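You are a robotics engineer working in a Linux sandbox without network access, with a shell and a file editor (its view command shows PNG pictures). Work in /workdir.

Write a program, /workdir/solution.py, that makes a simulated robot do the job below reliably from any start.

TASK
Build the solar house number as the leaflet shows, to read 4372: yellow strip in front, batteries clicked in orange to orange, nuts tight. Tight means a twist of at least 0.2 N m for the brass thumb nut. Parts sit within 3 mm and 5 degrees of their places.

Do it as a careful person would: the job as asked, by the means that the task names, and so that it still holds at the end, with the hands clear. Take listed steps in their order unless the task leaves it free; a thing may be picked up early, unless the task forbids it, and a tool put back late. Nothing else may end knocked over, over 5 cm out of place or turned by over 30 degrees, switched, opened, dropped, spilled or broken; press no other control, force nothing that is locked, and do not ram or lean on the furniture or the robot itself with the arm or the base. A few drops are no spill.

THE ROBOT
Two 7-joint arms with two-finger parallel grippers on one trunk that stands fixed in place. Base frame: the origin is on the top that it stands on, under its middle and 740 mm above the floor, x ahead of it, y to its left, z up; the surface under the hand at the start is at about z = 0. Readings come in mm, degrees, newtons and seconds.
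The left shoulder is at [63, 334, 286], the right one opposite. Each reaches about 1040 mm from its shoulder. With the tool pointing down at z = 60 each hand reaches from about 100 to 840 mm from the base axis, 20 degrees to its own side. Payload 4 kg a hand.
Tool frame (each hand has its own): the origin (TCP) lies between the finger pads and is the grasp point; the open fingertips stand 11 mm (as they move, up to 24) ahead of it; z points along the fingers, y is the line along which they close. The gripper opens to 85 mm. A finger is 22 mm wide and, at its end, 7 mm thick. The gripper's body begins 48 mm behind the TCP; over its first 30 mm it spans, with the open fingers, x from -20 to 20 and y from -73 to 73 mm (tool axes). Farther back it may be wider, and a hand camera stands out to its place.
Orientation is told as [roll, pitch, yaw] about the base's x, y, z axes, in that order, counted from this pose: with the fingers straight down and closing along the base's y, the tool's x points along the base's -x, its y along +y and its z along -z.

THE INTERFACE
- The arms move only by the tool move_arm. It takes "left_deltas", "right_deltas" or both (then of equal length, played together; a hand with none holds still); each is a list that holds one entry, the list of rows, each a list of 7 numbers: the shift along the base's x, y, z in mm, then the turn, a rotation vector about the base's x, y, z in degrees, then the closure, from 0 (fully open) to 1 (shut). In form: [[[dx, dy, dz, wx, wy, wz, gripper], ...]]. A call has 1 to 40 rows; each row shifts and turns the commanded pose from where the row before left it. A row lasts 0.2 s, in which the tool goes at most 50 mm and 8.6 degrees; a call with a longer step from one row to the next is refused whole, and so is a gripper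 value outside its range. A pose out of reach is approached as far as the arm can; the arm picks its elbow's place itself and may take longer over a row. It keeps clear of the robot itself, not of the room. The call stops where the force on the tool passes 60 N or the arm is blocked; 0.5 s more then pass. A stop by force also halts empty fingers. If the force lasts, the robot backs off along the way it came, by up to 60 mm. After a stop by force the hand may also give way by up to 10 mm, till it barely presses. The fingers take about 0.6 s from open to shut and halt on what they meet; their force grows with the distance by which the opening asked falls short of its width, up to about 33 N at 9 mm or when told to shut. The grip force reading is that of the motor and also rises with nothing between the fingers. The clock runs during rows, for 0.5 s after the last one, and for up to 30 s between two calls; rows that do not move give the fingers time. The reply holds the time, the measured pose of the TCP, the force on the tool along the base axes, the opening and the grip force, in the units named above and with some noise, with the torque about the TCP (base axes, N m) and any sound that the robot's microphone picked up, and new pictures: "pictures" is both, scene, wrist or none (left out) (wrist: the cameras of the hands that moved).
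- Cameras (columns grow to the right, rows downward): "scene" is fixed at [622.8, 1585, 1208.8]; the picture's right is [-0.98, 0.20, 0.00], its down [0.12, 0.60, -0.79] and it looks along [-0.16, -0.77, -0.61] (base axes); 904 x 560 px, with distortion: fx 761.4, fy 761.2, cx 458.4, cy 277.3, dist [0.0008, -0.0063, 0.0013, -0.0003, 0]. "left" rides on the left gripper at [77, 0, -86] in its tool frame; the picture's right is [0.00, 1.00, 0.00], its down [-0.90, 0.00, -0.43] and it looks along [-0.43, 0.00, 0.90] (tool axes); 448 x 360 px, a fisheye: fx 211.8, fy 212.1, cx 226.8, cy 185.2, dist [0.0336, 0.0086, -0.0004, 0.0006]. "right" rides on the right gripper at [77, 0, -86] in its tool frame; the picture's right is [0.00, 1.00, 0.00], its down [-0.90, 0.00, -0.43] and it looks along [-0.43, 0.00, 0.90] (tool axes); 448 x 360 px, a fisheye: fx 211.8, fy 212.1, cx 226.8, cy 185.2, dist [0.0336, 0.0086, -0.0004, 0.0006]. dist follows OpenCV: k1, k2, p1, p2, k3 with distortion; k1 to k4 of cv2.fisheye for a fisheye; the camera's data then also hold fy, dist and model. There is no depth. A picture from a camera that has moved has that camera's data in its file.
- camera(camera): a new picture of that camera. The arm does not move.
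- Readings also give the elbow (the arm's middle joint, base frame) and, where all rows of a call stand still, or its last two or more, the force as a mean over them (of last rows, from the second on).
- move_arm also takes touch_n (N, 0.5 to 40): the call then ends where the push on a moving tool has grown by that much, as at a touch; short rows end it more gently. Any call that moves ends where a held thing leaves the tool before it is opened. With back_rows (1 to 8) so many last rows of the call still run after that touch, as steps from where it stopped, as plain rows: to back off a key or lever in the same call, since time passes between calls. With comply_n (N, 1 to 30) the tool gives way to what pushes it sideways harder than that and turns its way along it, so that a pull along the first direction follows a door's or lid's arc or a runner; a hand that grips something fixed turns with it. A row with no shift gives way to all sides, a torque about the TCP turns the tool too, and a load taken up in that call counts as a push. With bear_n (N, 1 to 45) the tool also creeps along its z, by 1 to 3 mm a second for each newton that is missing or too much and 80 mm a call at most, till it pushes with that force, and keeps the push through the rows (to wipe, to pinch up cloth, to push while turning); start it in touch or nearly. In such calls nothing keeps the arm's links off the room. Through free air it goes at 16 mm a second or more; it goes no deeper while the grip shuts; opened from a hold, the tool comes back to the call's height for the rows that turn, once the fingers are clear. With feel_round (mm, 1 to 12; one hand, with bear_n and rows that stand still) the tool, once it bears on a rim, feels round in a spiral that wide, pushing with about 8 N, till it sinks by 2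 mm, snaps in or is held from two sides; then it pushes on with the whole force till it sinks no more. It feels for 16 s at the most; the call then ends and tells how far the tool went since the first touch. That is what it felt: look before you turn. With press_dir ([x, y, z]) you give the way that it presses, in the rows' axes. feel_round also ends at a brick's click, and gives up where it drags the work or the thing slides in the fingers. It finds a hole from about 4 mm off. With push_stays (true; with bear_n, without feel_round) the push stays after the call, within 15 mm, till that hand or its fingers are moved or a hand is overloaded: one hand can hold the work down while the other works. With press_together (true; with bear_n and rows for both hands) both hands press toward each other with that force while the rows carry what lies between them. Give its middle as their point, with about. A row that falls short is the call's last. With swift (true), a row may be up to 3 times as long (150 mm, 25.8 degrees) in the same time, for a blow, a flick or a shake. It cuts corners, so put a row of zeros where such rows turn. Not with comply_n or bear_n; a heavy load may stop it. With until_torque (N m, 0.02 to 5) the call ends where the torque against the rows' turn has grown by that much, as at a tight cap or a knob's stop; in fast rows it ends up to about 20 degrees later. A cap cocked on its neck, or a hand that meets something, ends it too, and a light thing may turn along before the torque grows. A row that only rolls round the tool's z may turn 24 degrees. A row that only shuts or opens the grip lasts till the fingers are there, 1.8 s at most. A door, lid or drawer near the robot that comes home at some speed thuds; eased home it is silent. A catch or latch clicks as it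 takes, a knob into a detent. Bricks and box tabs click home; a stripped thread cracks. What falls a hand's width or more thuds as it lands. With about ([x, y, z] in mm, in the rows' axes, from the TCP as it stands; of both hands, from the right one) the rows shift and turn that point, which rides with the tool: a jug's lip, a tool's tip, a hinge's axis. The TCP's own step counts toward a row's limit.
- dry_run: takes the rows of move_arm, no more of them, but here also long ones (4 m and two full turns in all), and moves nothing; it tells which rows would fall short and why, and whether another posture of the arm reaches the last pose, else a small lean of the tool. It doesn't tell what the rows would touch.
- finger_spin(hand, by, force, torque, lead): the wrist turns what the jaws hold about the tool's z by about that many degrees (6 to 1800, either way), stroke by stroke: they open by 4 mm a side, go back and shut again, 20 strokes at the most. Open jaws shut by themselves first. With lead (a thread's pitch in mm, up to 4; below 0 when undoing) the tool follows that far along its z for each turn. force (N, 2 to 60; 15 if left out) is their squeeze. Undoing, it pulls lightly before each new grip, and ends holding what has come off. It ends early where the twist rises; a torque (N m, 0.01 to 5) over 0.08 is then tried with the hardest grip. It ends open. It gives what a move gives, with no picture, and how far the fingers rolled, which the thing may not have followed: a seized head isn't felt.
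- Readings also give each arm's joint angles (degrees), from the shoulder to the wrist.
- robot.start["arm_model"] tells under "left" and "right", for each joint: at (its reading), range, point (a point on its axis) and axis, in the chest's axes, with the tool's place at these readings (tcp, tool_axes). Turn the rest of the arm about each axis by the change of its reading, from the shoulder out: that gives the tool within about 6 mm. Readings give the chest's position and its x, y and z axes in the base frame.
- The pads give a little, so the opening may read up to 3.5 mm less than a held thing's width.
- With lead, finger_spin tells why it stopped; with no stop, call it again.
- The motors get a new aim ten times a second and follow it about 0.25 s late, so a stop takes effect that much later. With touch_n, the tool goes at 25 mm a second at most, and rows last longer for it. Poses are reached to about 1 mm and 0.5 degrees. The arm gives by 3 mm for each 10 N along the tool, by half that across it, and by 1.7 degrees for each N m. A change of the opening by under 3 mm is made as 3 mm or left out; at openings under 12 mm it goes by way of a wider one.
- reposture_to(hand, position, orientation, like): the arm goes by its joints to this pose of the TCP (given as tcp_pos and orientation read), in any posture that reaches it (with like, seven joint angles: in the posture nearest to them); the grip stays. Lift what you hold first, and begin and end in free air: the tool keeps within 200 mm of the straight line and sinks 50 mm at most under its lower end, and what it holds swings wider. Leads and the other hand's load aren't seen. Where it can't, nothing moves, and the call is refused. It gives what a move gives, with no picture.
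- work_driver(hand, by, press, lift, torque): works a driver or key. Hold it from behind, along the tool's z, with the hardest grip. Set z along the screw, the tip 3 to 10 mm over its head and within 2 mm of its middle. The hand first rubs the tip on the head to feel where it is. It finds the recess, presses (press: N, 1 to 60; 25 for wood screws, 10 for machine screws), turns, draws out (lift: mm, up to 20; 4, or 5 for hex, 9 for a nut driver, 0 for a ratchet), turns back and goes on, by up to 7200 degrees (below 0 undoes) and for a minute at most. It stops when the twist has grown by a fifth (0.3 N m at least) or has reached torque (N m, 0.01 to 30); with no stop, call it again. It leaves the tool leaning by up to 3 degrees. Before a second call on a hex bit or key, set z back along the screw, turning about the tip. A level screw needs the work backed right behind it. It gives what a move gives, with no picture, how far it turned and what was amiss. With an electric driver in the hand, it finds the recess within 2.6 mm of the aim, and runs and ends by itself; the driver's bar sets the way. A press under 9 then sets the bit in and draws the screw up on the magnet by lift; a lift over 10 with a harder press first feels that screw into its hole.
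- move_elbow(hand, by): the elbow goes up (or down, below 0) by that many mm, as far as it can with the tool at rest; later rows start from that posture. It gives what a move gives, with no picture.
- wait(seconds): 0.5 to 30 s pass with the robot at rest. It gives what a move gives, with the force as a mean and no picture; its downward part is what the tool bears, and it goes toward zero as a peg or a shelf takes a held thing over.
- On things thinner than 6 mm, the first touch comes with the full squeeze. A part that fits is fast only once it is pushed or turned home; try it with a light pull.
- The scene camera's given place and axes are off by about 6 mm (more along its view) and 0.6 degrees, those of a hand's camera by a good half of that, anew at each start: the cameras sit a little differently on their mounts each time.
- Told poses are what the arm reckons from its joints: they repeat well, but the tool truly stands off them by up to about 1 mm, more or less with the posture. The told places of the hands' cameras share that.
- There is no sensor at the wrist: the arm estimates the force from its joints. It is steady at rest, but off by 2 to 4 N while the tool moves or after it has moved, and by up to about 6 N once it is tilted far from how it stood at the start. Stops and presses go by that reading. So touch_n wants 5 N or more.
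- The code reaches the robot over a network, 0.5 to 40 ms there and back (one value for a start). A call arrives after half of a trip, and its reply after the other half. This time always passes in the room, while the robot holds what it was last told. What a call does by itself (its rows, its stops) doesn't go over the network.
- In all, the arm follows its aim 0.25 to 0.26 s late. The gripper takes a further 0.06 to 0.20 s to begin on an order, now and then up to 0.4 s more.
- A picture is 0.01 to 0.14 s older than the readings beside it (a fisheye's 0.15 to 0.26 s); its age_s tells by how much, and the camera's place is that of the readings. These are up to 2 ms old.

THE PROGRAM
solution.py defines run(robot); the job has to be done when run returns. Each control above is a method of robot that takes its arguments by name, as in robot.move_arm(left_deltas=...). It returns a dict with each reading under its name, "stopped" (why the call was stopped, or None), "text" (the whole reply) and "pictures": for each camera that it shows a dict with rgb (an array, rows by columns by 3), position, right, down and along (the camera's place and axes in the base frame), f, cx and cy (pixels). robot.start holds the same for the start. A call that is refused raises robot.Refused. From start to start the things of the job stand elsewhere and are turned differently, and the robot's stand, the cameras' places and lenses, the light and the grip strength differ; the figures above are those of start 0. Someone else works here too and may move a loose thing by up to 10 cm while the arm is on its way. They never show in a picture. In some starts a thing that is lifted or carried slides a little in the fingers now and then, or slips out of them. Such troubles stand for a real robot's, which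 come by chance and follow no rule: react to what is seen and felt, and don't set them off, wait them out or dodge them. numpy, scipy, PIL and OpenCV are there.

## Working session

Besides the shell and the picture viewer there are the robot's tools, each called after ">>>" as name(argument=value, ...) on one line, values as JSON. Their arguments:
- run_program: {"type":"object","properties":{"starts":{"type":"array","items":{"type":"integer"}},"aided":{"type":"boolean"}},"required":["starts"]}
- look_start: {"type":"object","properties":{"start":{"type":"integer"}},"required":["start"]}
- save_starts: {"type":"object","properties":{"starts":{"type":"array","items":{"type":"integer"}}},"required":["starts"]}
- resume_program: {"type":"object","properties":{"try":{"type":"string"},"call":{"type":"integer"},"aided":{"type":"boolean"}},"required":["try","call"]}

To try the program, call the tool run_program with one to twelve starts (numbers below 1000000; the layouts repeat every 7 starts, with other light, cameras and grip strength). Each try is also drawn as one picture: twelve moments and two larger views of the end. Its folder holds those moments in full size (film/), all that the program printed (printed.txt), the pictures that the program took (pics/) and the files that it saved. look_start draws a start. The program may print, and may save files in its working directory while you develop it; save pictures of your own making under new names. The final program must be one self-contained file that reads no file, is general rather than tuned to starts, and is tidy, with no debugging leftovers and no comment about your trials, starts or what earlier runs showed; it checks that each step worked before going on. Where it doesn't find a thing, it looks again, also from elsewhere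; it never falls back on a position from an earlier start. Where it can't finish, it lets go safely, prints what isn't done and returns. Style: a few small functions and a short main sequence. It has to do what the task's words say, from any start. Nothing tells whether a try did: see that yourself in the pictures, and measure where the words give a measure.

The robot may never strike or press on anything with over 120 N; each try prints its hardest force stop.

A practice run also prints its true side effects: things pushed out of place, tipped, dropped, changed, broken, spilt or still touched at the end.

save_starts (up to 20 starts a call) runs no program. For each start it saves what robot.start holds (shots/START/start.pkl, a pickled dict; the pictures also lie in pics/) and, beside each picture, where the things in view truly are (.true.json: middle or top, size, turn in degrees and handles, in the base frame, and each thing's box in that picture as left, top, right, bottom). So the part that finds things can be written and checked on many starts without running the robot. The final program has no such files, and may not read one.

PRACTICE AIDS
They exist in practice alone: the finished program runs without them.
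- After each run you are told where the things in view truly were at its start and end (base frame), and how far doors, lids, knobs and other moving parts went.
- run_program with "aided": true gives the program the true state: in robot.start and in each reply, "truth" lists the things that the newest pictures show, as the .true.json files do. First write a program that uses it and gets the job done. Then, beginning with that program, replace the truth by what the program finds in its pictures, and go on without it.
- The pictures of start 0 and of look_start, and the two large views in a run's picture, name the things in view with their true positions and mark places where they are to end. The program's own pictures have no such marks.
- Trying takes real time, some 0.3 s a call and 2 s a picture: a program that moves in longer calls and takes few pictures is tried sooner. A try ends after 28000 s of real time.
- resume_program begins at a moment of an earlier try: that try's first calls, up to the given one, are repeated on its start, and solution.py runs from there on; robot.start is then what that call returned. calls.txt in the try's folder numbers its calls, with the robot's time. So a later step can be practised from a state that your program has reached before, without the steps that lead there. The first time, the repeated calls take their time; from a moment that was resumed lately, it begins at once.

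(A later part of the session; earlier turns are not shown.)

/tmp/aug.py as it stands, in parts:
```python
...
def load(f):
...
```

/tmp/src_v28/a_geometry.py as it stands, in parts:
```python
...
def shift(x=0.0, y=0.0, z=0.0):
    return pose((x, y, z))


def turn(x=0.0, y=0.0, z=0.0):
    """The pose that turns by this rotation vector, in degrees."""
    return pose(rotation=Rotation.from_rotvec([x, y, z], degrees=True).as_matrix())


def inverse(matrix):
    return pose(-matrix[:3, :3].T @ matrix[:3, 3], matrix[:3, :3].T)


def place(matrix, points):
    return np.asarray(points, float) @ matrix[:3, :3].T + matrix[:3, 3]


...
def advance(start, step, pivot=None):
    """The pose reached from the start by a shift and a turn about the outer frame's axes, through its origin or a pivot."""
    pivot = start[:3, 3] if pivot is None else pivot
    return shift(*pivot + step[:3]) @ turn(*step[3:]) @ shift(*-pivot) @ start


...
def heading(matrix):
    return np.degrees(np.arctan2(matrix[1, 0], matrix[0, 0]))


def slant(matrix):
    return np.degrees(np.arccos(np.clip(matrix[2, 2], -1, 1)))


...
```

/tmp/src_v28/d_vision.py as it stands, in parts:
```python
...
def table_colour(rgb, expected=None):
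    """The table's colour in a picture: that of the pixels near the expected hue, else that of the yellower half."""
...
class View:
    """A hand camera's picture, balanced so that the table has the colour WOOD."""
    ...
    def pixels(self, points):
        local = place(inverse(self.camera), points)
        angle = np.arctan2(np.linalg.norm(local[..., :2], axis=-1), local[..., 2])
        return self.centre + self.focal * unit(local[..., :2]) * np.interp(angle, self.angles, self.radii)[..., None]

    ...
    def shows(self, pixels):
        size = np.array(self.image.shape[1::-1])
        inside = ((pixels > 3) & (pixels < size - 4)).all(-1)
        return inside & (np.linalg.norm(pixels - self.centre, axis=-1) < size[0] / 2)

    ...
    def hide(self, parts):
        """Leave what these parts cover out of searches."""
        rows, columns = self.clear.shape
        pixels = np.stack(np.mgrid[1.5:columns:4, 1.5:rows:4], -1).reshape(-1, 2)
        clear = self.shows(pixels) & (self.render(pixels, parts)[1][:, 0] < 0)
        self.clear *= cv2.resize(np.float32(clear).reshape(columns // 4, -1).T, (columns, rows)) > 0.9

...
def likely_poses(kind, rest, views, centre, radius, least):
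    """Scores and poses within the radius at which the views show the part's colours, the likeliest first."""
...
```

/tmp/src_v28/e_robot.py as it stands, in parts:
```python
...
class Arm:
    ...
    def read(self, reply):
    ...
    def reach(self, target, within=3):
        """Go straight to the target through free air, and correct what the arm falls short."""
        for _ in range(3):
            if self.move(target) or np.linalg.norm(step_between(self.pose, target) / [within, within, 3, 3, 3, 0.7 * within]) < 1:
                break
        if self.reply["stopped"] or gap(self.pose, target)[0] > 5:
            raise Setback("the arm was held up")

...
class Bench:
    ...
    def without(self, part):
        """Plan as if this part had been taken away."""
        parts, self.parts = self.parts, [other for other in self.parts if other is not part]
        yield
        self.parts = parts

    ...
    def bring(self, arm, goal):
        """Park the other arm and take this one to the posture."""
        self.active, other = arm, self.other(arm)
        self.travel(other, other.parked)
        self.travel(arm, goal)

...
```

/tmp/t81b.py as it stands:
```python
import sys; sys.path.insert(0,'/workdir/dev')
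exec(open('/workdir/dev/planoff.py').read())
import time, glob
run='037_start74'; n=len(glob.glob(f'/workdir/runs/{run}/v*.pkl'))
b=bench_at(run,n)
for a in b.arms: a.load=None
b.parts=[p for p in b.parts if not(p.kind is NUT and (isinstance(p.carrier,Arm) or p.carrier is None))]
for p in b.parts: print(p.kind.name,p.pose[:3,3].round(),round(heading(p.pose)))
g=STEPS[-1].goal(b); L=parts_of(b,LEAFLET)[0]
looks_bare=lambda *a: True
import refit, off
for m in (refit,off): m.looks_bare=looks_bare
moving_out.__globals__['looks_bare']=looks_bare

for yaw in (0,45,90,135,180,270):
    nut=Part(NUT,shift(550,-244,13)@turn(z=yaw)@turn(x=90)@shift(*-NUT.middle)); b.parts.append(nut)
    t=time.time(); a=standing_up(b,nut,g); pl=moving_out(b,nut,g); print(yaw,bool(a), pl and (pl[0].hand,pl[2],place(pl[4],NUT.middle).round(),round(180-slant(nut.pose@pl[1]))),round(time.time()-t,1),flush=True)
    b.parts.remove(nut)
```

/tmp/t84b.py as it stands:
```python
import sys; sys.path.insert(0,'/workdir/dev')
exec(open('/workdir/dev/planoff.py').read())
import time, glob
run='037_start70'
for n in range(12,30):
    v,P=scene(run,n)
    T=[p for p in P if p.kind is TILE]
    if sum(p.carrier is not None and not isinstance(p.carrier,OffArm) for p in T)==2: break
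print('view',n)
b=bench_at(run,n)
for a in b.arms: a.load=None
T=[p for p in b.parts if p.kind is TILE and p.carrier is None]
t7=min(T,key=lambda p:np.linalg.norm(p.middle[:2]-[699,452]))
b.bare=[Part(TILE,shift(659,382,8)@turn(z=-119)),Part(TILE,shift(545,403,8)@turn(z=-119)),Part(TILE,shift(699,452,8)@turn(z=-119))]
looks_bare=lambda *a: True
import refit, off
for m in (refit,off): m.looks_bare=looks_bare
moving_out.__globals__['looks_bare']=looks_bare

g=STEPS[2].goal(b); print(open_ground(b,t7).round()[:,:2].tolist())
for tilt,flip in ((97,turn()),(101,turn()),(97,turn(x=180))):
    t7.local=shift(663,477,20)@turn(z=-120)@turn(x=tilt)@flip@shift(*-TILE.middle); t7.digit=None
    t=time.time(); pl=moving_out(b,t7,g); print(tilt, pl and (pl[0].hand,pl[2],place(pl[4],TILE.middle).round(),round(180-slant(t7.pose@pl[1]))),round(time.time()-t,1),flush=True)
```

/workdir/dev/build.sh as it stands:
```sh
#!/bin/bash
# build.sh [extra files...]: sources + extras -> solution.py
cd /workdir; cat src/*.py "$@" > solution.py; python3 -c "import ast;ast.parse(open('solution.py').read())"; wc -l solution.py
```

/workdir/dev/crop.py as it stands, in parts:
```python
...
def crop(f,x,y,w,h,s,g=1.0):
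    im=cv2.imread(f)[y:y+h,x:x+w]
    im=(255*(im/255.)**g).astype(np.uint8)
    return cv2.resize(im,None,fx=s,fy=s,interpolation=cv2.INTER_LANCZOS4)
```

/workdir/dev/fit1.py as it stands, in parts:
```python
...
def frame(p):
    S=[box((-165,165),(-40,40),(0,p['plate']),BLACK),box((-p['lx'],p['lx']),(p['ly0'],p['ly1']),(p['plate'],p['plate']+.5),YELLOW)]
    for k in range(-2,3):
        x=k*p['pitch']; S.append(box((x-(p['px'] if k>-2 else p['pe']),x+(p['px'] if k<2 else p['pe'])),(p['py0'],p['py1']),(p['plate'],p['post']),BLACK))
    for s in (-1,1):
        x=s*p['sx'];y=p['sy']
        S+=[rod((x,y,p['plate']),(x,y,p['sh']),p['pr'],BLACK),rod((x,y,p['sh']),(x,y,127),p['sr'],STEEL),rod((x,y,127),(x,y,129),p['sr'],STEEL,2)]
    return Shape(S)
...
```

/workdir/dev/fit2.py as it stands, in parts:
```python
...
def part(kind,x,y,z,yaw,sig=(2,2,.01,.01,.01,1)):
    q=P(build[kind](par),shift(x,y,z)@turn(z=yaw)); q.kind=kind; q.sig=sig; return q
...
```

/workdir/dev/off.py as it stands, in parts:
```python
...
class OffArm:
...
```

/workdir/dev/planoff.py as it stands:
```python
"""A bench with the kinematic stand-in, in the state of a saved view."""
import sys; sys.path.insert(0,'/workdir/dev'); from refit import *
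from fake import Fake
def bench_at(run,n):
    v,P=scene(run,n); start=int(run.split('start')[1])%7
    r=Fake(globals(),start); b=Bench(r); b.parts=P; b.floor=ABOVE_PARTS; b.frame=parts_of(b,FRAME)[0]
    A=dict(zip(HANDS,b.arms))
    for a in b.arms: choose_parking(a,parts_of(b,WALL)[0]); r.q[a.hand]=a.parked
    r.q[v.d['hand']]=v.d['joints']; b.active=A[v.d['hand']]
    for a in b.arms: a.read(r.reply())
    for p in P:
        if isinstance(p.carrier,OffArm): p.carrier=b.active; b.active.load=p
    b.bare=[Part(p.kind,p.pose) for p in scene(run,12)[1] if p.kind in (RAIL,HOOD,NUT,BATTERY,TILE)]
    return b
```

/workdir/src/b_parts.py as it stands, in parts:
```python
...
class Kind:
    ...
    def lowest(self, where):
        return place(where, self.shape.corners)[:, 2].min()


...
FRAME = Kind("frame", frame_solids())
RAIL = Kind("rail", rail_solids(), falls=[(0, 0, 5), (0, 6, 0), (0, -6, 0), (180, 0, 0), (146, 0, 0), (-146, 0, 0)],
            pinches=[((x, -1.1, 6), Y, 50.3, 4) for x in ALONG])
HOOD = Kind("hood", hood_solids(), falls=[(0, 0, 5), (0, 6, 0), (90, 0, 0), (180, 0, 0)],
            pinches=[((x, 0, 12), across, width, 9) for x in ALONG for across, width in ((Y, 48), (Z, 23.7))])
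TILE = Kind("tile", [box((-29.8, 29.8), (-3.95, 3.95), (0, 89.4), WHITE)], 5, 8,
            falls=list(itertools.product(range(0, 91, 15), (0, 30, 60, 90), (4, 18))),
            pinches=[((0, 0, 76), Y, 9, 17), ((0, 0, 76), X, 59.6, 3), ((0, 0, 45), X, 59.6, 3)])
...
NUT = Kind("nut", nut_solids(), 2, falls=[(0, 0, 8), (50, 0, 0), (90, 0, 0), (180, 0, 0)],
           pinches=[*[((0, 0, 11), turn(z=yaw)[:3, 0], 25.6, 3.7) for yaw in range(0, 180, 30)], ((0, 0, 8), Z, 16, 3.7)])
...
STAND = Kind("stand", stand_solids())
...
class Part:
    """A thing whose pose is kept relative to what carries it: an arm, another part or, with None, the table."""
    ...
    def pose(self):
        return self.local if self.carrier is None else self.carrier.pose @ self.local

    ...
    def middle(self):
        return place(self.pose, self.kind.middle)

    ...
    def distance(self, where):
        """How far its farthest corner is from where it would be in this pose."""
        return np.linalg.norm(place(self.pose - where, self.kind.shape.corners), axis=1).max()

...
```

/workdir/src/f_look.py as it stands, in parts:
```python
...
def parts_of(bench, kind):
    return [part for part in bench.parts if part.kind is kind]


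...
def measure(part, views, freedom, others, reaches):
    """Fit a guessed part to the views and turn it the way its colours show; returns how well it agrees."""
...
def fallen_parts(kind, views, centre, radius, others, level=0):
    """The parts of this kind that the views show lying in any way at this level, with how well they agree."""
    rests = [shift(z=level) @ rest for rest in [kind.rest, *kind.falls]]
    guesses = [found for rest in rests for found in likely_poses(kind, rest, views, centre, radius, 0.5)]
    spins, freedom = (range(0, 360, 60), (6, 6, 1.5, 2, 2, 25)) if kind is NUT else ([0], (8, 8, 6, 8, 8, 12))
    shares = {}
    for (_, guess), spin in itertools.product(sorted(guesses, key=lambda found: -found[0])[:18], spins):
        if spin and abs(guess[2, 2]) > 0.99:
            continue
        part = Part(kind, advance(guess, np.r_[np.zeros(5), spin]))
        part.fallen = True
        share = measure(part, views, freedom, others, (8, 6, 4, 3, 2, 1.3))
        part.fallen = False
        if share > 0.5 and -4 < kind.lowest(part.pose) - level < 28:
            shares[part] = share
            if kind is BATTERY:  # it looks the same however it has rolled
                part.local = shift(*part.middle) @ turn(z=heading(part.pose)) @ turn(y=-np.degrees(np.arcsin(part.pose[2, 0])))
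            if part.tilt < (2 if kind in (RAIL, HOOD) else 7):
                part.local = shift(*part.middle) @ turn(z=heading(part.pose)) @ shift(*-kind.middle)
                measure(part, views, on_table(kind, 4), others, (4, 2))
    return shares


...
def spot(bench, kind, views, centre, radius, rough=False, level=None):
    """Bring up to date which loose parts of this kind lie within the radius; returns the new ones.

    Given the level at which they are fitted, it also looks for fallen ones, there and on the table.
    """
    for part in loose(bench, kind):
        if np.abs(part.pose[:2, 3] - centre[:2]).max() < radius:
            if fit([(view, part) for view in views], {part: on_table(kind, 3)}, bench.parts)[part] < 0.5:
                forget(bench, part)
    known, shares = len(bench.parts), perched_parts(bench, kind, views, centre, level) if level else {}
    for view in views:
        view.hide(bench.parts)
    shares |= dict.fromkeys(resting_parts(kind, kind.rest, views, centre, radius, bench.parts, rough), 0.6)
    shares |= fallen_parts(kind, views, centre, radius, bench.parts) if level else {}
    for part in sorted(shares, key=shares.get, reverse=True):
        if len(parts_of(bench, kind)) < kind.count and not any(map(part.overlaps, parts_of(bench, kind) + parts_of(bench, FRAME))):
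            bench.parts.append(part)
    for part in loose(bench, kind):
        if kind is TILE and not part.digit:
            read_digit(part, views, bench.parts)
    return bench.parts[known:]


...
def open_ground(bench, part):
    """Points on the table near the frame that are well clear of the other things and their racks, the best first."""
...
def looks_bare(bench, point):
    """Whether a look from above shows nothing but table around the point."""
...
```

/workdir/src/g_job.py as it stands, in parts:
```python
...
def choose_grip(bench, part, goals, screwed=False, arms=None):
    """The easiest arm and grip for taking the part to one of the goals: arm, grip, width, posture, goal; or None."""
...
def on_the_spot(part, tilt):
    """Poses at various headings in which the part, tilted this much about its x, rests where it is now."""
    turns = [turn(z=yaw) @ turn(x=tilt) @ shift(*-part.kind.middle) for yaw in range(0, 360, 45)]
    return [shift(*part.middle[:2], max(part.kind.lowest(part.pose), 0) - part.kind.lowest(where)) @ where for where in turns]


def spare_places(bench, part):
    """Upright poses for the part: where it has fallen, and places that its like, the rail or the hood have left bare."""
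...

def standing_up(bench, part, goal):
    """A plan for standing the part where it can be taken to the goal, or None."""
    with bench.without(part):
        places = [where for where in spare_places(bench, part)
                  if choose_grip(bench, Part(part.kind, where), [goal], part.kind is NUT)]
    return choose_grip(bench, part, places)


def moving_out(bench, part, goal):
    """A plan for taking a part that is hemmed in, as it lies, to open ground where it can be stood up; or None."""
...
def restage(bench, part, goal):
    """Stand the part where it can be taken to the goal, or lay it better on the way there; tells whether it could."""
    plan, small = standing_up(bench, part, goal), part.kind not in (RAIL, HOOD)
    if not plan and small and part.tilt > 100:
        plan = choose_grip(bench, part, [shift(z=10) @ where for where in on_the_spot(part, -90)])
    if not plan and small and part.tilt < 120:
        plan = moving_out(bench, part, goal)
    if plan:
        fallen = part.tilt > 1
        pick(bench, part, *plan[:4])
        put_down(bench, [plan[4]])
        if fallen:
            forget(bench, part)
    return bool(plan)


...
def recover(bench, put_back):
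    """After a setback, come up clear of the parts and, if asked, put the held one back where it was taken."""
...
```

View /tmp/m81.png

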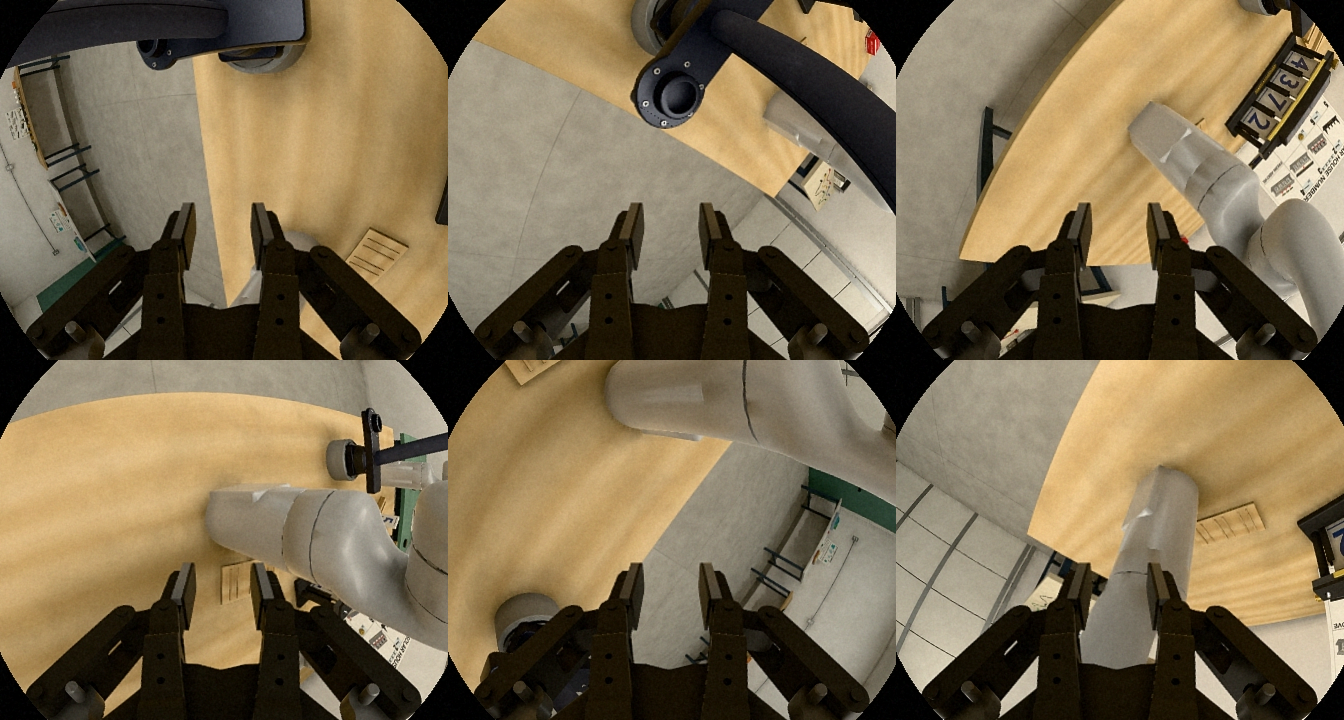

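```bash
cd /workdir; cat dev/off.py | head -40; cat > /tmp/t81c.py <<'E'
import sys; sys.path.insert(0,'/workdir/dev')
exec(open('/workdir/dev/planoff.py').read())
import time, glob, json
from PIL import Image
run='037_start74'; n=len(glob.glob(f'/workdir/runs/{run}/v*.pkl'))
b=bench_at(run,n)
for a in b.arms: a.load=None
b.parts=[p for p in b.parts if not(p.kind is NUT and (isinstance(p.carrier,Arm) or p.carrier is None))]
D='/workdir/runs/040_start81/pics/'
def pic(f):
    d=json.load(open(f[:-3]+'json')); d['rgb']=np.array(Image.open(f))[...,:3]; return d
def cam(d): return pose(d['position'],Rotation.from_matrix(np.transpose([d['right'],d['down'],d['along']])).as_matrix())
M=shift(77,0,-86)@pose(rotation=Rotation.from_matrix(np.transpose([[0,1,0],[-.9,0,-.4317],[-.4317,0,.9]])).as_matrix())
def view(f):
    d=pic(f); h='left' if 'left' in f else 'right'; a=OffArm(h,M); a.pose,a.width=cam(d)@inverse(M),40.; a.table=table_colour(pic(D+f'000_{h}.png')['rgb'])
    v=View(d,a); v.number=int(f[-13:].split('/')[-1].split('_')[0]); v.n=v.number; return v
files=[f for f in sorted(glob.glob(D+'*t.png')) if int(f.split('/')[-1][:3])>380]
N=np.array([550,-244,13.])
if __name__=='__main__' and len(sys.argv)==1:
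  crops=[]
  for f in files:
    d=pic(f); c=cam(d); aim=c[:3,3]+320*c[:3,2]; v=view(f); px=v.pixels(N); dist=np.linalg.norm(N-c[:3,3])
    print(f.split('/')[-1][:5],place(inverse(b.frame.pose),aim).round().astype(int).tolist(),'*%d'%dist if v.shows(px) and dist<480 else '',end='; ')
    if v.shows(px) and dist<480:
        im=Image.fromarray(d['rgb']).crop((int(px[0])-32,int(px[1])-32,int(px[0])+32,int(px[1])+32)).resize((192,192),Image.BICUBIC); crops.append(im)
  im=Image.new('RGB',(192*6,192*((len(crops)+5)//6)))
  for i,c in enumerate(crops): im.paste(c,(192*(i%6),192*(i//6)))
  im.save('/tmp/c81.png')
E
cat > /tmp/t81d.py <<'E'
exec(open('/tmp/t81b.py').read().split('for yaw in')[0])
nut=Part(NUT,shift(550,-244,13)@turn(z=180)@turn(x=90)@shift(*-NUT.middle)); b.parts.append(nut)
pts=open_ground(b,nut); print(pts.round()[:,:2].tolist(),flush=True)
for point in pts[:2]:
  for yaw in (0,90):
    moved = Part(nut.kind, shift(*point) @ turn(z=yaw) @ shift(*-nut.middle[:2], -nut.kind.lowest(nut.pose)) @ nut.pose)
    t=time.time(); p=choose_grip(b,nut,[shift(z=2)@moved.pose]); t1=time.time()
    with b.without(nut): s=standing_up(b,moved,g)
    print(point.round(),yaw,bool(p),bool(s),round(t1-t,1),round(time.time()-t1,1),flush=True)
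E
(timeout 60 python3 /tmp/t81c.py > /tmp/o1 2>&1 &  timeout 45 python3 -u /tmp/t81d.py > /tmp/o2 2>&1; wait); cat /tmp/o1; echo; tail -6 /tmp/o2
```

```text
"""Offline loader: exec the sources, load saved views."""
import sys,pickle,glob,time,json,os
for _f in sorted(glob.glob('/workdir/src/*.py')): exec(compile(open(_f).read(),_f,'exec'))
np.set_printoptions(precision=2,suppress=True,linewidth=200)
class OffArm:
    def __init__(s,hand,mount): s.hand=hand; s.camera=Part(None,mount,s); s.load=s.kind=None
@functools.cache
def first_table(run,hand):
    for f in sorted(glob.glob(f'/workdir/runs/{run}/v*.pkl')):
        d=pickle.load(open(f,'rb'))
        if d['hand']==hand: return table_colour(d['pic']['rgb'])
def loadrun(run,numbers=None):
    arms={}; V=[]
    for f in sorted(glob.glob(f'/workdir/runs/{run}/v*.pkl')):
        n=int(f[-7:-4])
        if numbers is not None and n not in numbers: continue
        d=pickle.load(open(f,'rb')); a=arms.setdefault(d['hand'],OffArm(d['hand'],d['mount'])); a.pose,a.width=d['tool'],d['w']; a.table=first_table(run,d['hand'])
        v=View(d['pic'],a); v.d=d; v.n=n; V.append(v)
    return V,arms
def truth(start):
    out={}
    for f in sorted(glob.glob(f'/workdir/shots/*/pics/*.true.json')):
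        if int(f.split('/')[3])%7!=start%7: continue
        for t in json.load(open(f))['things']:
            L=out.setdefault(t['name'],[])
            if not any(np.hypot(*(u[:2,3]-t['centre'][:2]))<10 for u in L): L.append(shift(*t['centre'][:2])@turn(z=t['yaw']))
    return out
NAMES=dict(frame='frame',rail='rail',hood='hood',tile='tile$',battery='battery',nut='nut',leaflet='leaflet')
def true_of(start,kind):
    import re
    return [T for n,L in truth(start).items() if re.search(NAMES[kind.name],n) for T in L]
def draw(v,parts,S=2,ms=()):
    im=cv2.resize(np.clip(v.image[:,:,::-1],0,255).astype(np.uint8),None,fx=S,fy=S,interpolation=cv2.INTER_CUBIC)
    for p in parts:
        sh,T=v.body(p); o=place(inverse(T),v.camera[:3,3]); fa=sh.normals@o>sh.offsets
        E=sh.edges[fa[sh.edges[:,2]]!=fa[sh.edges[:,3]]]; C=place(T,sh.corners); t=np.linspace(0,1,12)[:,None]
        for e in E: cv2.polylines(im,[np.int32(np.clip((v.pixels(C[e[0]]*(1-t)+C[e[1]]*t)+.5)*S-.5,-1e4,1e4)*16)],False,(0,255,0),1,cv2.LINE_AA,4)
    for m in ms:
        for u,w in zip(m[1],m[3]): cv2.circle(im,tuple(np.int32(((u+.5)*S-.5)*16)),20,(0,0,255) if w>0 else (255,0,0),-1,cv2.LINE_AA,4)
    return im
381_l [-133, 35, 131] ; 386_l [39, -117, 183] ; 391_l [112, -63, 66] ; 399_r [-39, 9, 59] *451; 402_r [-113, -157, 65] ; 405_r [91, -147, 97] ; 409_r [25, 204, 97] ; 412_r [-83, 45, 89] ; 414_r [74, 12, 64] *397; 416_r [38, -8, 60] ; 418_r [-139, 156, 64] ; 421_r [-332, 44, 90] ; 429_l [-363, 62, 67] ; 432_l [-295, -21, 2] ; 436_l [-225, -17, 98] ; 439_l [-330, -178, 89] ; 442_l [-362, -158, 66] ; 447_l [-152, -40, 64] ; 451_l [170, -16, 61] ; 458_r [234, -240, 44] ; 462_r [326, -186, 87] ; 465_r [331, -44, 89] ; 470_r [551, -55, 65] ; 472_r [485, 28, 0] ; 475_r [306, -66, 7] ; 480_r [521, -37,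 90] ; 485_r [362, -155, 12] ; 487_r [363, -155, -115] ; 497_r [112, 80, 40] *408; 500_r [290, 198, 0] *363; 503_r [110, 96, 11] *305; 506_r [283, -52, 59] ; 512_r [272, 357, 97] *305; 516_r [315, 145, -15] *304; 519_r [320, 166, 63] *302; 523_r [283, 146, 59] *305; 529_r [127, 265, 28] *262; 531_r [128, 265, -98] *158; 547_r [271, 358, 98] *305; 551_r [231, 135, 43] *305; 553_r [317, 163, 58] *303; 556_r [284, 147, 60] *305; 566_l [172, 186, 86] *415; 573_r [233, -19, 43] ; 575_r [380, 97, 40] *295; 578_r [264, 240, 43] *341; 580_r [-76, 188, 87] ; 586_r [-83, 45, 90] ; 588_r [73, 13, 62] *397; 590_r [37, -8, 59] ; 594_r [612, 158, 65] ; 597_r [408, 148, 97] ; 599_r [387, 44, 42] *375; 601_r [538, -7, 59] ; 606_r [365, -45, 39] ; 610_r [296, 20, 0] ; 614_r [137, -157, 65] ; 617_r [288, -229, 59] ; 620_r [111, -63, 65] ; 624_r [-40, 8, 59] *450; 626_r [-112, -157, 65] ; 629_r [91, -148, 96] ; 635_r [612, -62, 65] ; 637_r [461, 10, 59] ; 640_r [367, -72, 7] ; 645_r [515, 22, 43] *455; 648_r [-225, 203, 97] ; 651_r [-266, -21, 44] ; 658_l [-361, 62, 66] ; 662_l [-296, -20, 1] ; 666_r [362, -283, 64] ; 669_r [296, -200, -1] ; 674_r [134, -394, 39] ; 677_r [332, -264, 90] ; 681_r [-225, -17, 97] ; 685_r [-332, -176, 90] ; 689_r [-174, -187, 87] ; 695_l [-151, -40, 65] ; 703_r [25, -210, 64] ; 707_r [-58, -210, 36] ; 710_r [134, -336, 37] ; 716_r [38, -448, 59] ; 722_r [612, -282, 65] ; 724_r [461, -211, 59] ; 727_r [368, -293, 7] ; 744_l [-77, 75, 209] ; 752_r [-82, -66, 212] ; 759_l [-133, 35, 131] ; 763_l [39, -118, 184] ; 768_l [111, -63, 66] ; 775_r [-40, 8, 60] *451; 779_r [-134, -73, 7] ; 783_r [90, -147, 96] ; 786_r [26, 204, 98] ; 789_r [-83, 44, 90] ; 791_r [74, 13, 63] *396; 793_r [37, -9, 60] ; 795_r [-139, 156, 65] ; 798_r [-332, 44, 89] ; 805_l [-361, 62, 66] ;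 808_l [-295, -20, 1] ; 814_l [-226, -18, 99] ; 817_l [-331, -178, 90] ; 820_l [-362, -158, 66] ; 824_l [-151, -40, 65] ; 828_l [169, -16, 61] ; 836_r [234, -240, 43] ; 839_r [326, -186, 86] ; 842_r [331, -43, 90] ; 851_l [173, 186, 86] *416; 858_r [235, -20, 43] ; 860_r [380, 97, 40] *294; 863_r [265, 241, 44] *340; 868_r [26, -236, 98] ; 871_r [-58, -210, 36] ; 874_r [133, -335, 36] ; 879_r [39, -448, 60] ; 885_r [362, -283, 64] ; 889_r [297, -199, 0] ; 894_r [134, -393, 39] ; 898_r [332, -264, 89] ; 
nut [240. 117. 123.] 52
wall [718. -32.   0.] -90
tile [262. -65.  14.] -83
tile [ 270. -133.   14.] -83
hood [257. -34. 117.] -83
[[127.0, -118.0], [94.0, 160.0], [58.0, -126.0], [369.0, -371.0], [361.0, -301.0], [439.0, -362.0], [24.0, 152.0], [291.0, -310.0], [300.0, -379.0], [308.0, -449.0], [378.0, -440.0], [447.0, -432.0]]
```

View /tmp/c81.png

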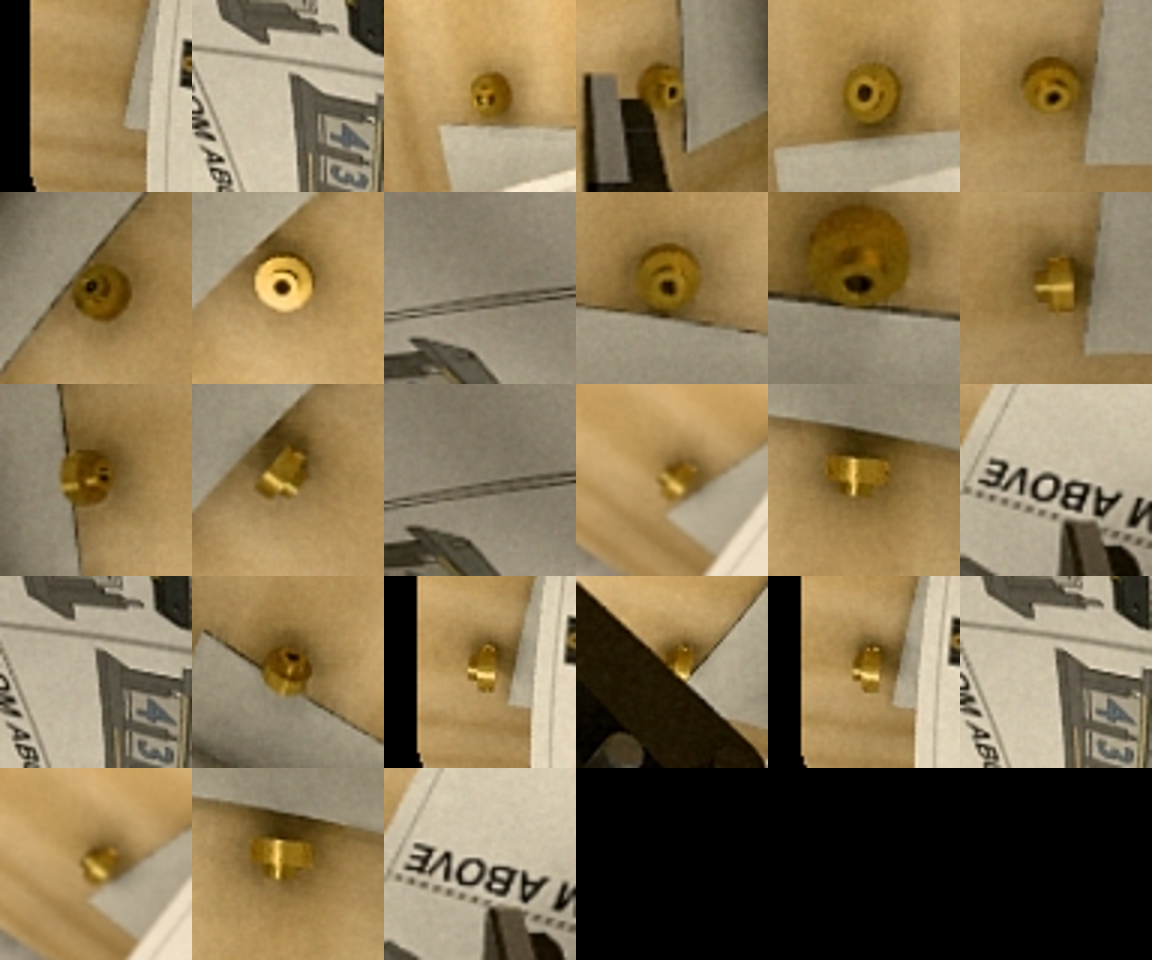

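```bash
cd /workdir; cat > /tmp/t81e.py <<'E'
sys_argv=1
import sys; sys.argv=['x','y']
exec(open('/tmp/t81c.py').read())
for ns in ((547,551,553,556),(566,573,575,578)):
    V=[view([f for f in files if '/%d_'%n in f][0]) for n in ns]
    for v in V: v.hide(b.parts)
    t=time.time()
    for rest in [NUT.rest,*NUT.falls]:
        print(round(slant(rest)),[(round(float(s),2),place(g,NUT.middle).round().tolist(),round(heading(g))) for s,g in likely_poses(NUT,rest,V,N,200,0.2)][:3])
    sh=fallen_parts(NUT,V,N,200,b.parts); print([(round(s,2),p.middle.round().tolist(),round(p.tilt)) for p,s in sh.items()],time.time()-t,flush=True)
    for yaw in range(0,360,45):
        p=Part(NUT,shift(*N)@turn(z=yaw)@turn(x=90)@shift(*-NUT.middle)); p.fallen=True
        s=measure(p,V,(6,6,1.5,2,2,25),b.parts,(8,6,4,3,2,1.3)); print(yaw,round(s,2),p.middle.round(),round(heading(p.pose)),end=' | ')
    print(flush=True)
E
cat > /tmp/t81d.py <<'E'
import faulthandler; faulthandler.dump_traceback_later(25,exit=True)
exec(open('/tmp/t81b.py').read().split('for yaw in')[0])
nut=Part(NUT,shift(550,-244,13)@turn(z=180)@turn(x=90)@shift(*-NUT.middle)); b.parts.append(nut)
pts=open_ground(b,nut)
for point in pts[3:5]:
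  for yaw in (0,90):
    moved = Part(nut.kind, shift(*point) @ turn(z=yaw) @ shift(*-nut.middle[:2], -nut.kind.lowest(nut.pose)) @ nut.pose)
    t=time.time(); p=choose_grip(b,nut,[shift(z=2)@moved.pose]); t1=time.time(); print(bool(p),t1-t,flush=True)
    with b.without(nut): s=standing_up(b,moved,g)
    print(point.round(),yaw,bool(p),bool(s),round(t1-t,1),round(time.time()-t1,1),flush=True)
E
(timeout 70 python3 -u /tmp/t81e.py > /tmp/o1 2>&1 &  timeout 45 python3 -u /tmp/t81d.py > /tmp/o2 2>&1; wait); cat /tmp/o1; echo; tail -22 /tmp/o2
```

```text
0 [(1.07, [551.0, -240.0, 8.0], 65), (0.92, [647.0, -162.0, 8.0], 91), (0.9, [431.0, -195.0, 8.0], 78)]
0 [(0.9, [641.0, -153.0, 16.0], -126), (0.83, [551.0, -240.0, 16.0], 26), (0.81, [689.0, -168.0, 16.0], 65)]
50 [(1.07, [554.0, -240.0, 11.0], 13), (0.94, [647.0, -159.0, 11.0], -22), (0.84, [689.0, -174.0, 11.0], 52)]
90 [(0.95, [647.0, -159.0, 13.0], -22), (0.94, [551.0, -240.0, 13.0], 0), (0.87, [440.0, -189.0, 13.0], 65)]
180 [(1.17, [554.0, -240.0, 8.0], -126), (0.96, [647.0, -156.0, 8.0], 52), (0.83, [428.0, -186.0, 8.0], 26)]
[] 18.558143377304077
0 0.41 [ 552. -237.   11.] -17 | 45 0.39 [ 552. -238.   14.] 21 | 90 0.3 [ 552. -236.    8.] 78 | 135 0.43 [ 551. -237.    9.] 144 | 180 0.67 [ 553. -240.   12.] -179 | 225 0.61 [ 553. -240.   12.] -176 | 270 0.36 [ 550. -241.   13.] -67 | 315 0.46 [ 553. -236.   11.] -31 | 
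0 [(1.16, [551.0, -240.0, 8.0], -22), (0.93, [632.0, -213.0, 8.0], 26), (0.78, [536.0, -243.0, 8.0], 117)]
0 [(1.19, [545.0, -240.0, 16.0], 169), (0.92, [629.0, -213.0, 16.0], 117), (0.68, [560.0, -234.0, 16.0], -165)]
50 [(1.28, [548.0, -237.0, 11.0], -9), (0.93, [632.0, -213.0, 11.0], 78), (0.8, [428.0, -204.0, 11.0], -22)]
90 [(1.2, [548.0, -240.0, 13.0], 26), (0.96, [629.0, -219.0, 13.0], 65), (0.93, [533.0, -243.0, 13.0], -48)]
180 [(1.07, [551.0, -240.0, 8.0], -126), (0.95, [635.0, -213.0, 8.0], -35), (0.8, [536.0, -243.0, 8.0], 117)]
[] 17.08043622970581
0 0.22 [ 556. -240.   10.] 29 | 45 0.31 [ 557. -241.    8.] 50 | 90 0.27 [ 549. -235.   13.] 89 | 135 0.25 [ 554. -245.    9.] 129 | 180 0.28 [ 555. -242.   10.] 166 | 225 0.18 [ 548. -239.   11.] -134 | 270 0.23 [ 551. -236.   12.] -73 | 315 0.44 [ 546. -240.   12.] -12 | 

tile [224. 293.   8.] -64
tile [246.  70.  14.] -83
tile [254.   2.  14.] -83
battery [258. -33. 124.] -83
battery [267. -98. 124.] -83
battery [250.  33. 124.] -83
nut [240. 117. 123.] 52
wall [718. -32.   0.] -90
tile [262. -65.  14.] -83
tile [ 270. -133.   14.] -83
hood [257. -34. 117.] -83
True 0.7864019870758057
Timeout (0:00:25)!
Thread 0x00007f7dd9c9f780 (most recent call first):
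  File "/workdir/src/c_arm.py", line 62 in frames
  File "/workdir/src/c_arm.py", line 76 in converge
  File "/workdir/src/c_arm.py", line 112 in follow
  File "/workdir/src/e_robot.py", line 157 in approach
  File "/workdir/src/g_job.py", line 58 in way_down
  File "/workdir/src/g_job.py", line 75 in choose_grip
  File "/workdir/src/g_job.py", line 187 in standing_up
  File "/tmp/t81d.py", line 9 in <module>
```

```bash
cd /workdir; python3 - <<'E'
def sub(f,a,b):
    s=open(f).read(); assert s.count(a)==1,(f,a); open(f,'w').write(s.replace(a,b))
g='src/g_job.py'; f='src/f_look.py'
sub(f,"Part(kind, advance(guess, np.r_[np.zeros(5), spin]))","Part(kind, advance(guess, np.r_[np.zeros(5), spin], place(guess, kind.middle)))")
sub(f,'''        if len(parts_of(bench, kind)) < kind.count and not any(map(part.overlaps, parts_of(bench, kind) + parts_of(bench, FRAME))):
            bench.parts.append(part)''','''        apart = not any(map(part.overlaps, parts_of(bench, kind) + parts_of(bench, FRAME)))
        if apart and len(parts_of(bench, kind)) < kind.count and STAND.shape.distance(part.middle[None])[0] > 12:
            bench.parts.append(part)''')
s=open(g).read(); i=s.index('def standing_up'); j=s.index('    if plan:\n        fallen')
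s=s[:i]+'''def moving_out(bench, part):
    """A plan for taking a part that is hemmed in, as it lies, to open ground where it can be stood up; or None."""
    def standing(where):
        moved = Part(part.kind, where)
        with bench.without(part):
            return choose_grip(bench, moved, on_the_spot(moved, 0))

    lying = shift(*-part.middle[:2], 2 - part.kind.lowest(part.pose)) @ part.pose
    for point in open_ground(bench, part) if choose_grip(bench, part, [part.pose]) else ():
        places = (shift(*point) @ turn(z=yaw) @ lying for yaw in range(0, 360, 90))
        plan = next(filter(None, (choose_grip(bench, part, [where]) for where in places if standing(where))), None)
        if plan and looks_bare(bench, point):
            return plan
    return None


def restage(bench, part, goal):
    """Stand the part where it can be taken to the goal, or lay it better on the way there; tells whether it could."""
    with bench.without(part):
        places = [where for where in spare_places(bench, part)
                  if choose_grip(bench, Part(part.kind, where), [goal], part.kind is NUT)]
    plan, small = choose_grip(bench, part, places), part.kind not in (RAIL, HOOD)
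    if not plan and small and part.tilt > 100:
        plan = choose_grip(bench, part, [shift(z=10) @ where for where in on_the_spot(part, -90)])
    if not plan and small and part.tilt < 120:
        plan = moving_out(bench, part)
'''+s[j:]
open(g,'w').write(s)
E
sed -i 's/moving_out(b,t7,g)/moving_out(b,t7)/' /tmp/t84b.py
cat >> /tmp/t84b.py <<'E'
t7.local=shift(z=-t7.kind.lowest(pl[4]))@pl[4]; t7.local=shift(*t7.middle[:2],4)@turn(z=heading(t7.pose))@turn(x=90)@shift(*-TILE.middle)
with b.without(t7): places=[w for w in spare_places(b,t7) if choose_grip(b,Part(TILE,w),[g])]
p=choose_grip(b,t7,places); print('then stand',len(places),p and p[4][:3,3].round())
# recovery by joints on the stand-in
arm=b.arms[0]; b.active=arm; b.bring(arm,pl[3]); real=arm.robot.move_arm
arm.reach(shift(z=-90)@arm.pose); print(arm.pose[:3,3].round())
arm.robot.move_arm=lambda left_deltas=None,**k: real(left_deltas=[[[0]*6+[left_deltas[0][-1][6]]]])
recover(b,False); print('recovered',arm.pose[:3,3].round())
E
python3 - <<'E'
s=open('/tmp/t81e.py').read()
s=s[:s.index('for ns in')]+'''
V=[view([f for f in files if '/%d_'%n in f][0]) for n in (547,551,553,556)]
t=time.time(); new=spot(b,NUT,V,N,200,level=123); print([(p.middle.round().tolist(),round(p.tilt),round(heading(p.pose))) for p in new],time.time()-t,flush=True)
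for k in (1,):
    v=V[1]
    class B: look_at=staticmethod(lambda *a: v)
    print([(p,bool(looks_bare(B,np.array(p)))) for p in ([430.,-330,0],[520.,-200,0],[400.,-400,0])])
moving_out.__globals__['looks_bare']=lambda *a: True
for nut in new[:1]:
    t=time.time(); pl=moving_out(b,nut); print(pl and (pl[0].hand,pl[2],place(pl[4],NUT.middle).round(),round(180-slant(nut.pose@pl[1]))),round(time.time()-t,1),flush=True)
    nut.local=shift(550,-244,13)@turn(z=90)@turn(x=90)@shift(*-NUT.middle)
    t=time.time(); pl=moving_out(b,nut); print(pl and (pl[0].hand,pl[2],place(pl[4],NUT.middle).round(),round(180-slant(nut.pose@pl[1]))),round(time.time()-t,1),flush=True)
'''
open('/tmp/t81f.py','w').write(s)
E
(timeout 80 python3 -u /tmp/t81f.py > /tmp/o1 2>&1 &  timeout 80 python3 -u /tmp/t84b.py > /tmp/o2 2>&1; wait); cat /tmp/o1; echo; tail -12 /tmp/o2; grep -n "pinches" src/*.py | cut -c1-170
```

```text
[([553.0, -240.0, 12.0], 90, -179)] 16.072516679763794
[([430.0, -330, 0], True), ([520.0, -200, 0], False), ([400.0, -400, 0], True)]
('right', 25.6, array([  58., -126.,   15.]), 32) 41.2
('right', 16, array([ 127., -118.,   15.]), 20) 16.0

view 17
[[429.0, 538.0], [377.0, 585.0], [476.0, 589.0], [480.0, 490.0], [330.0, 533.0], [283.0, 481.0], [424.0, 637.0], [523.0, 641.0], [471.0, 688.0], [570.0, 693.0], [829.0, 457.0], [782.0, 405.0]]
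97 ('left', 59.6, array([429., 538.,  11.]), 0) 1.6
101 ('left', 59.6, array([429., 538.,  14.]), 0) 2.3
97 ('left', 59.6, array([429., 538.,  11.]), 0) 1.4
then stand 14 [429. 538.   0.]
[663. 477. 105.]
recovered [663. 477. 195.]
src/b_parts.py:66:    def __init__(self, name, solids, count=1, height=0, falls=(), pinches=()):
src/b_parts.py:67:        self.name, self.shape, self.count, self.rest, self.pinches = name, Shape(solids), count, shift(z=height), pinches
src/b_parts.py:80:            pinches=[((x, -1.1, 6), Y, 50.3, 4) for x in ALONG])
src/b_parts.py:82:            pinches=[((x, 0, 12), across, width, 9) for x in ALONG for across, width in ((Y, 48), (Z, 23.7))])
src/b_parts.py:85:            pinches=[((0, 0, 76), Y, 9, 17), ((0, 0, 76), X, 59.6, 3), ((0, 0, 45), X, 59.6, 3)])
src/b_parts.py:87:               pinches=[((0, 0, 0), Y, 13.7, 3.7), *[((0, y, 0), X, 49.5, 3.7) for y in (0, -6, 6)]])
src/b_parts.py:89:           pinches=[*[((0, 0, 11), turn(z=yaw)[:3, 0], 25.6, 3.7) for yaw in range(0, 180, 30)], ((0, 0, 8), Z, 16, 3.7)])
src/g_job.py:18:    for (point, across, width, bite), side, lean in itertools.product(part.kind.pinches, (1, -1), LEANS):
src/g_job.py:387:    bench.active.grip(opening(BATTERY.pinches[0][2]))
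src/g_job.py:411:    arm, width = bench.active, NUT.pinches[0][2]
```

```bash
cd /workdir; dev/build.sh; cp solution.py /tmp/solution_v29.py; cp -r src /tmp/src_v29; python3 - <<'E'
import ast,builtins
src=open('/workdir/solution.py').read(); t=ast.parse(src)
defined=set(dir(builtins))
for n in ast.walk(t):
    if isinstance(n,(ast.FunctionDef,ast.ClassDef)): defined.add(n.name)
    elif isinstance(n,ast.Name) and isinstance(n.ctx,ast.Store): defined.add(n.id)
    elif isinstance(n,ast.arg): defined.add(n.arg)
    elif isinstance(n,ast.alias): defined.add((n.asname or n.name).split('.')[0])
    elif isinstance(n,ast.ExceptHandler) and n.name: defined.add(n.name)
used={n.id for n in ast.walk(t) if isinstance(n,ast.Name) and isinstance(n.ctx,ast.Load)}
print('undefined',used-defined,'unused',[n.name for n in t.body if isinstance(n,(ast.FunctionDef,ast.ClassDef)) and n.name not in used])
E
md5sum solution.py
```

```text
1706 solution.py
undefined set() unused ['run']
7f8b2a859ca8fde9f260bb1652a4da32  solution.py
```

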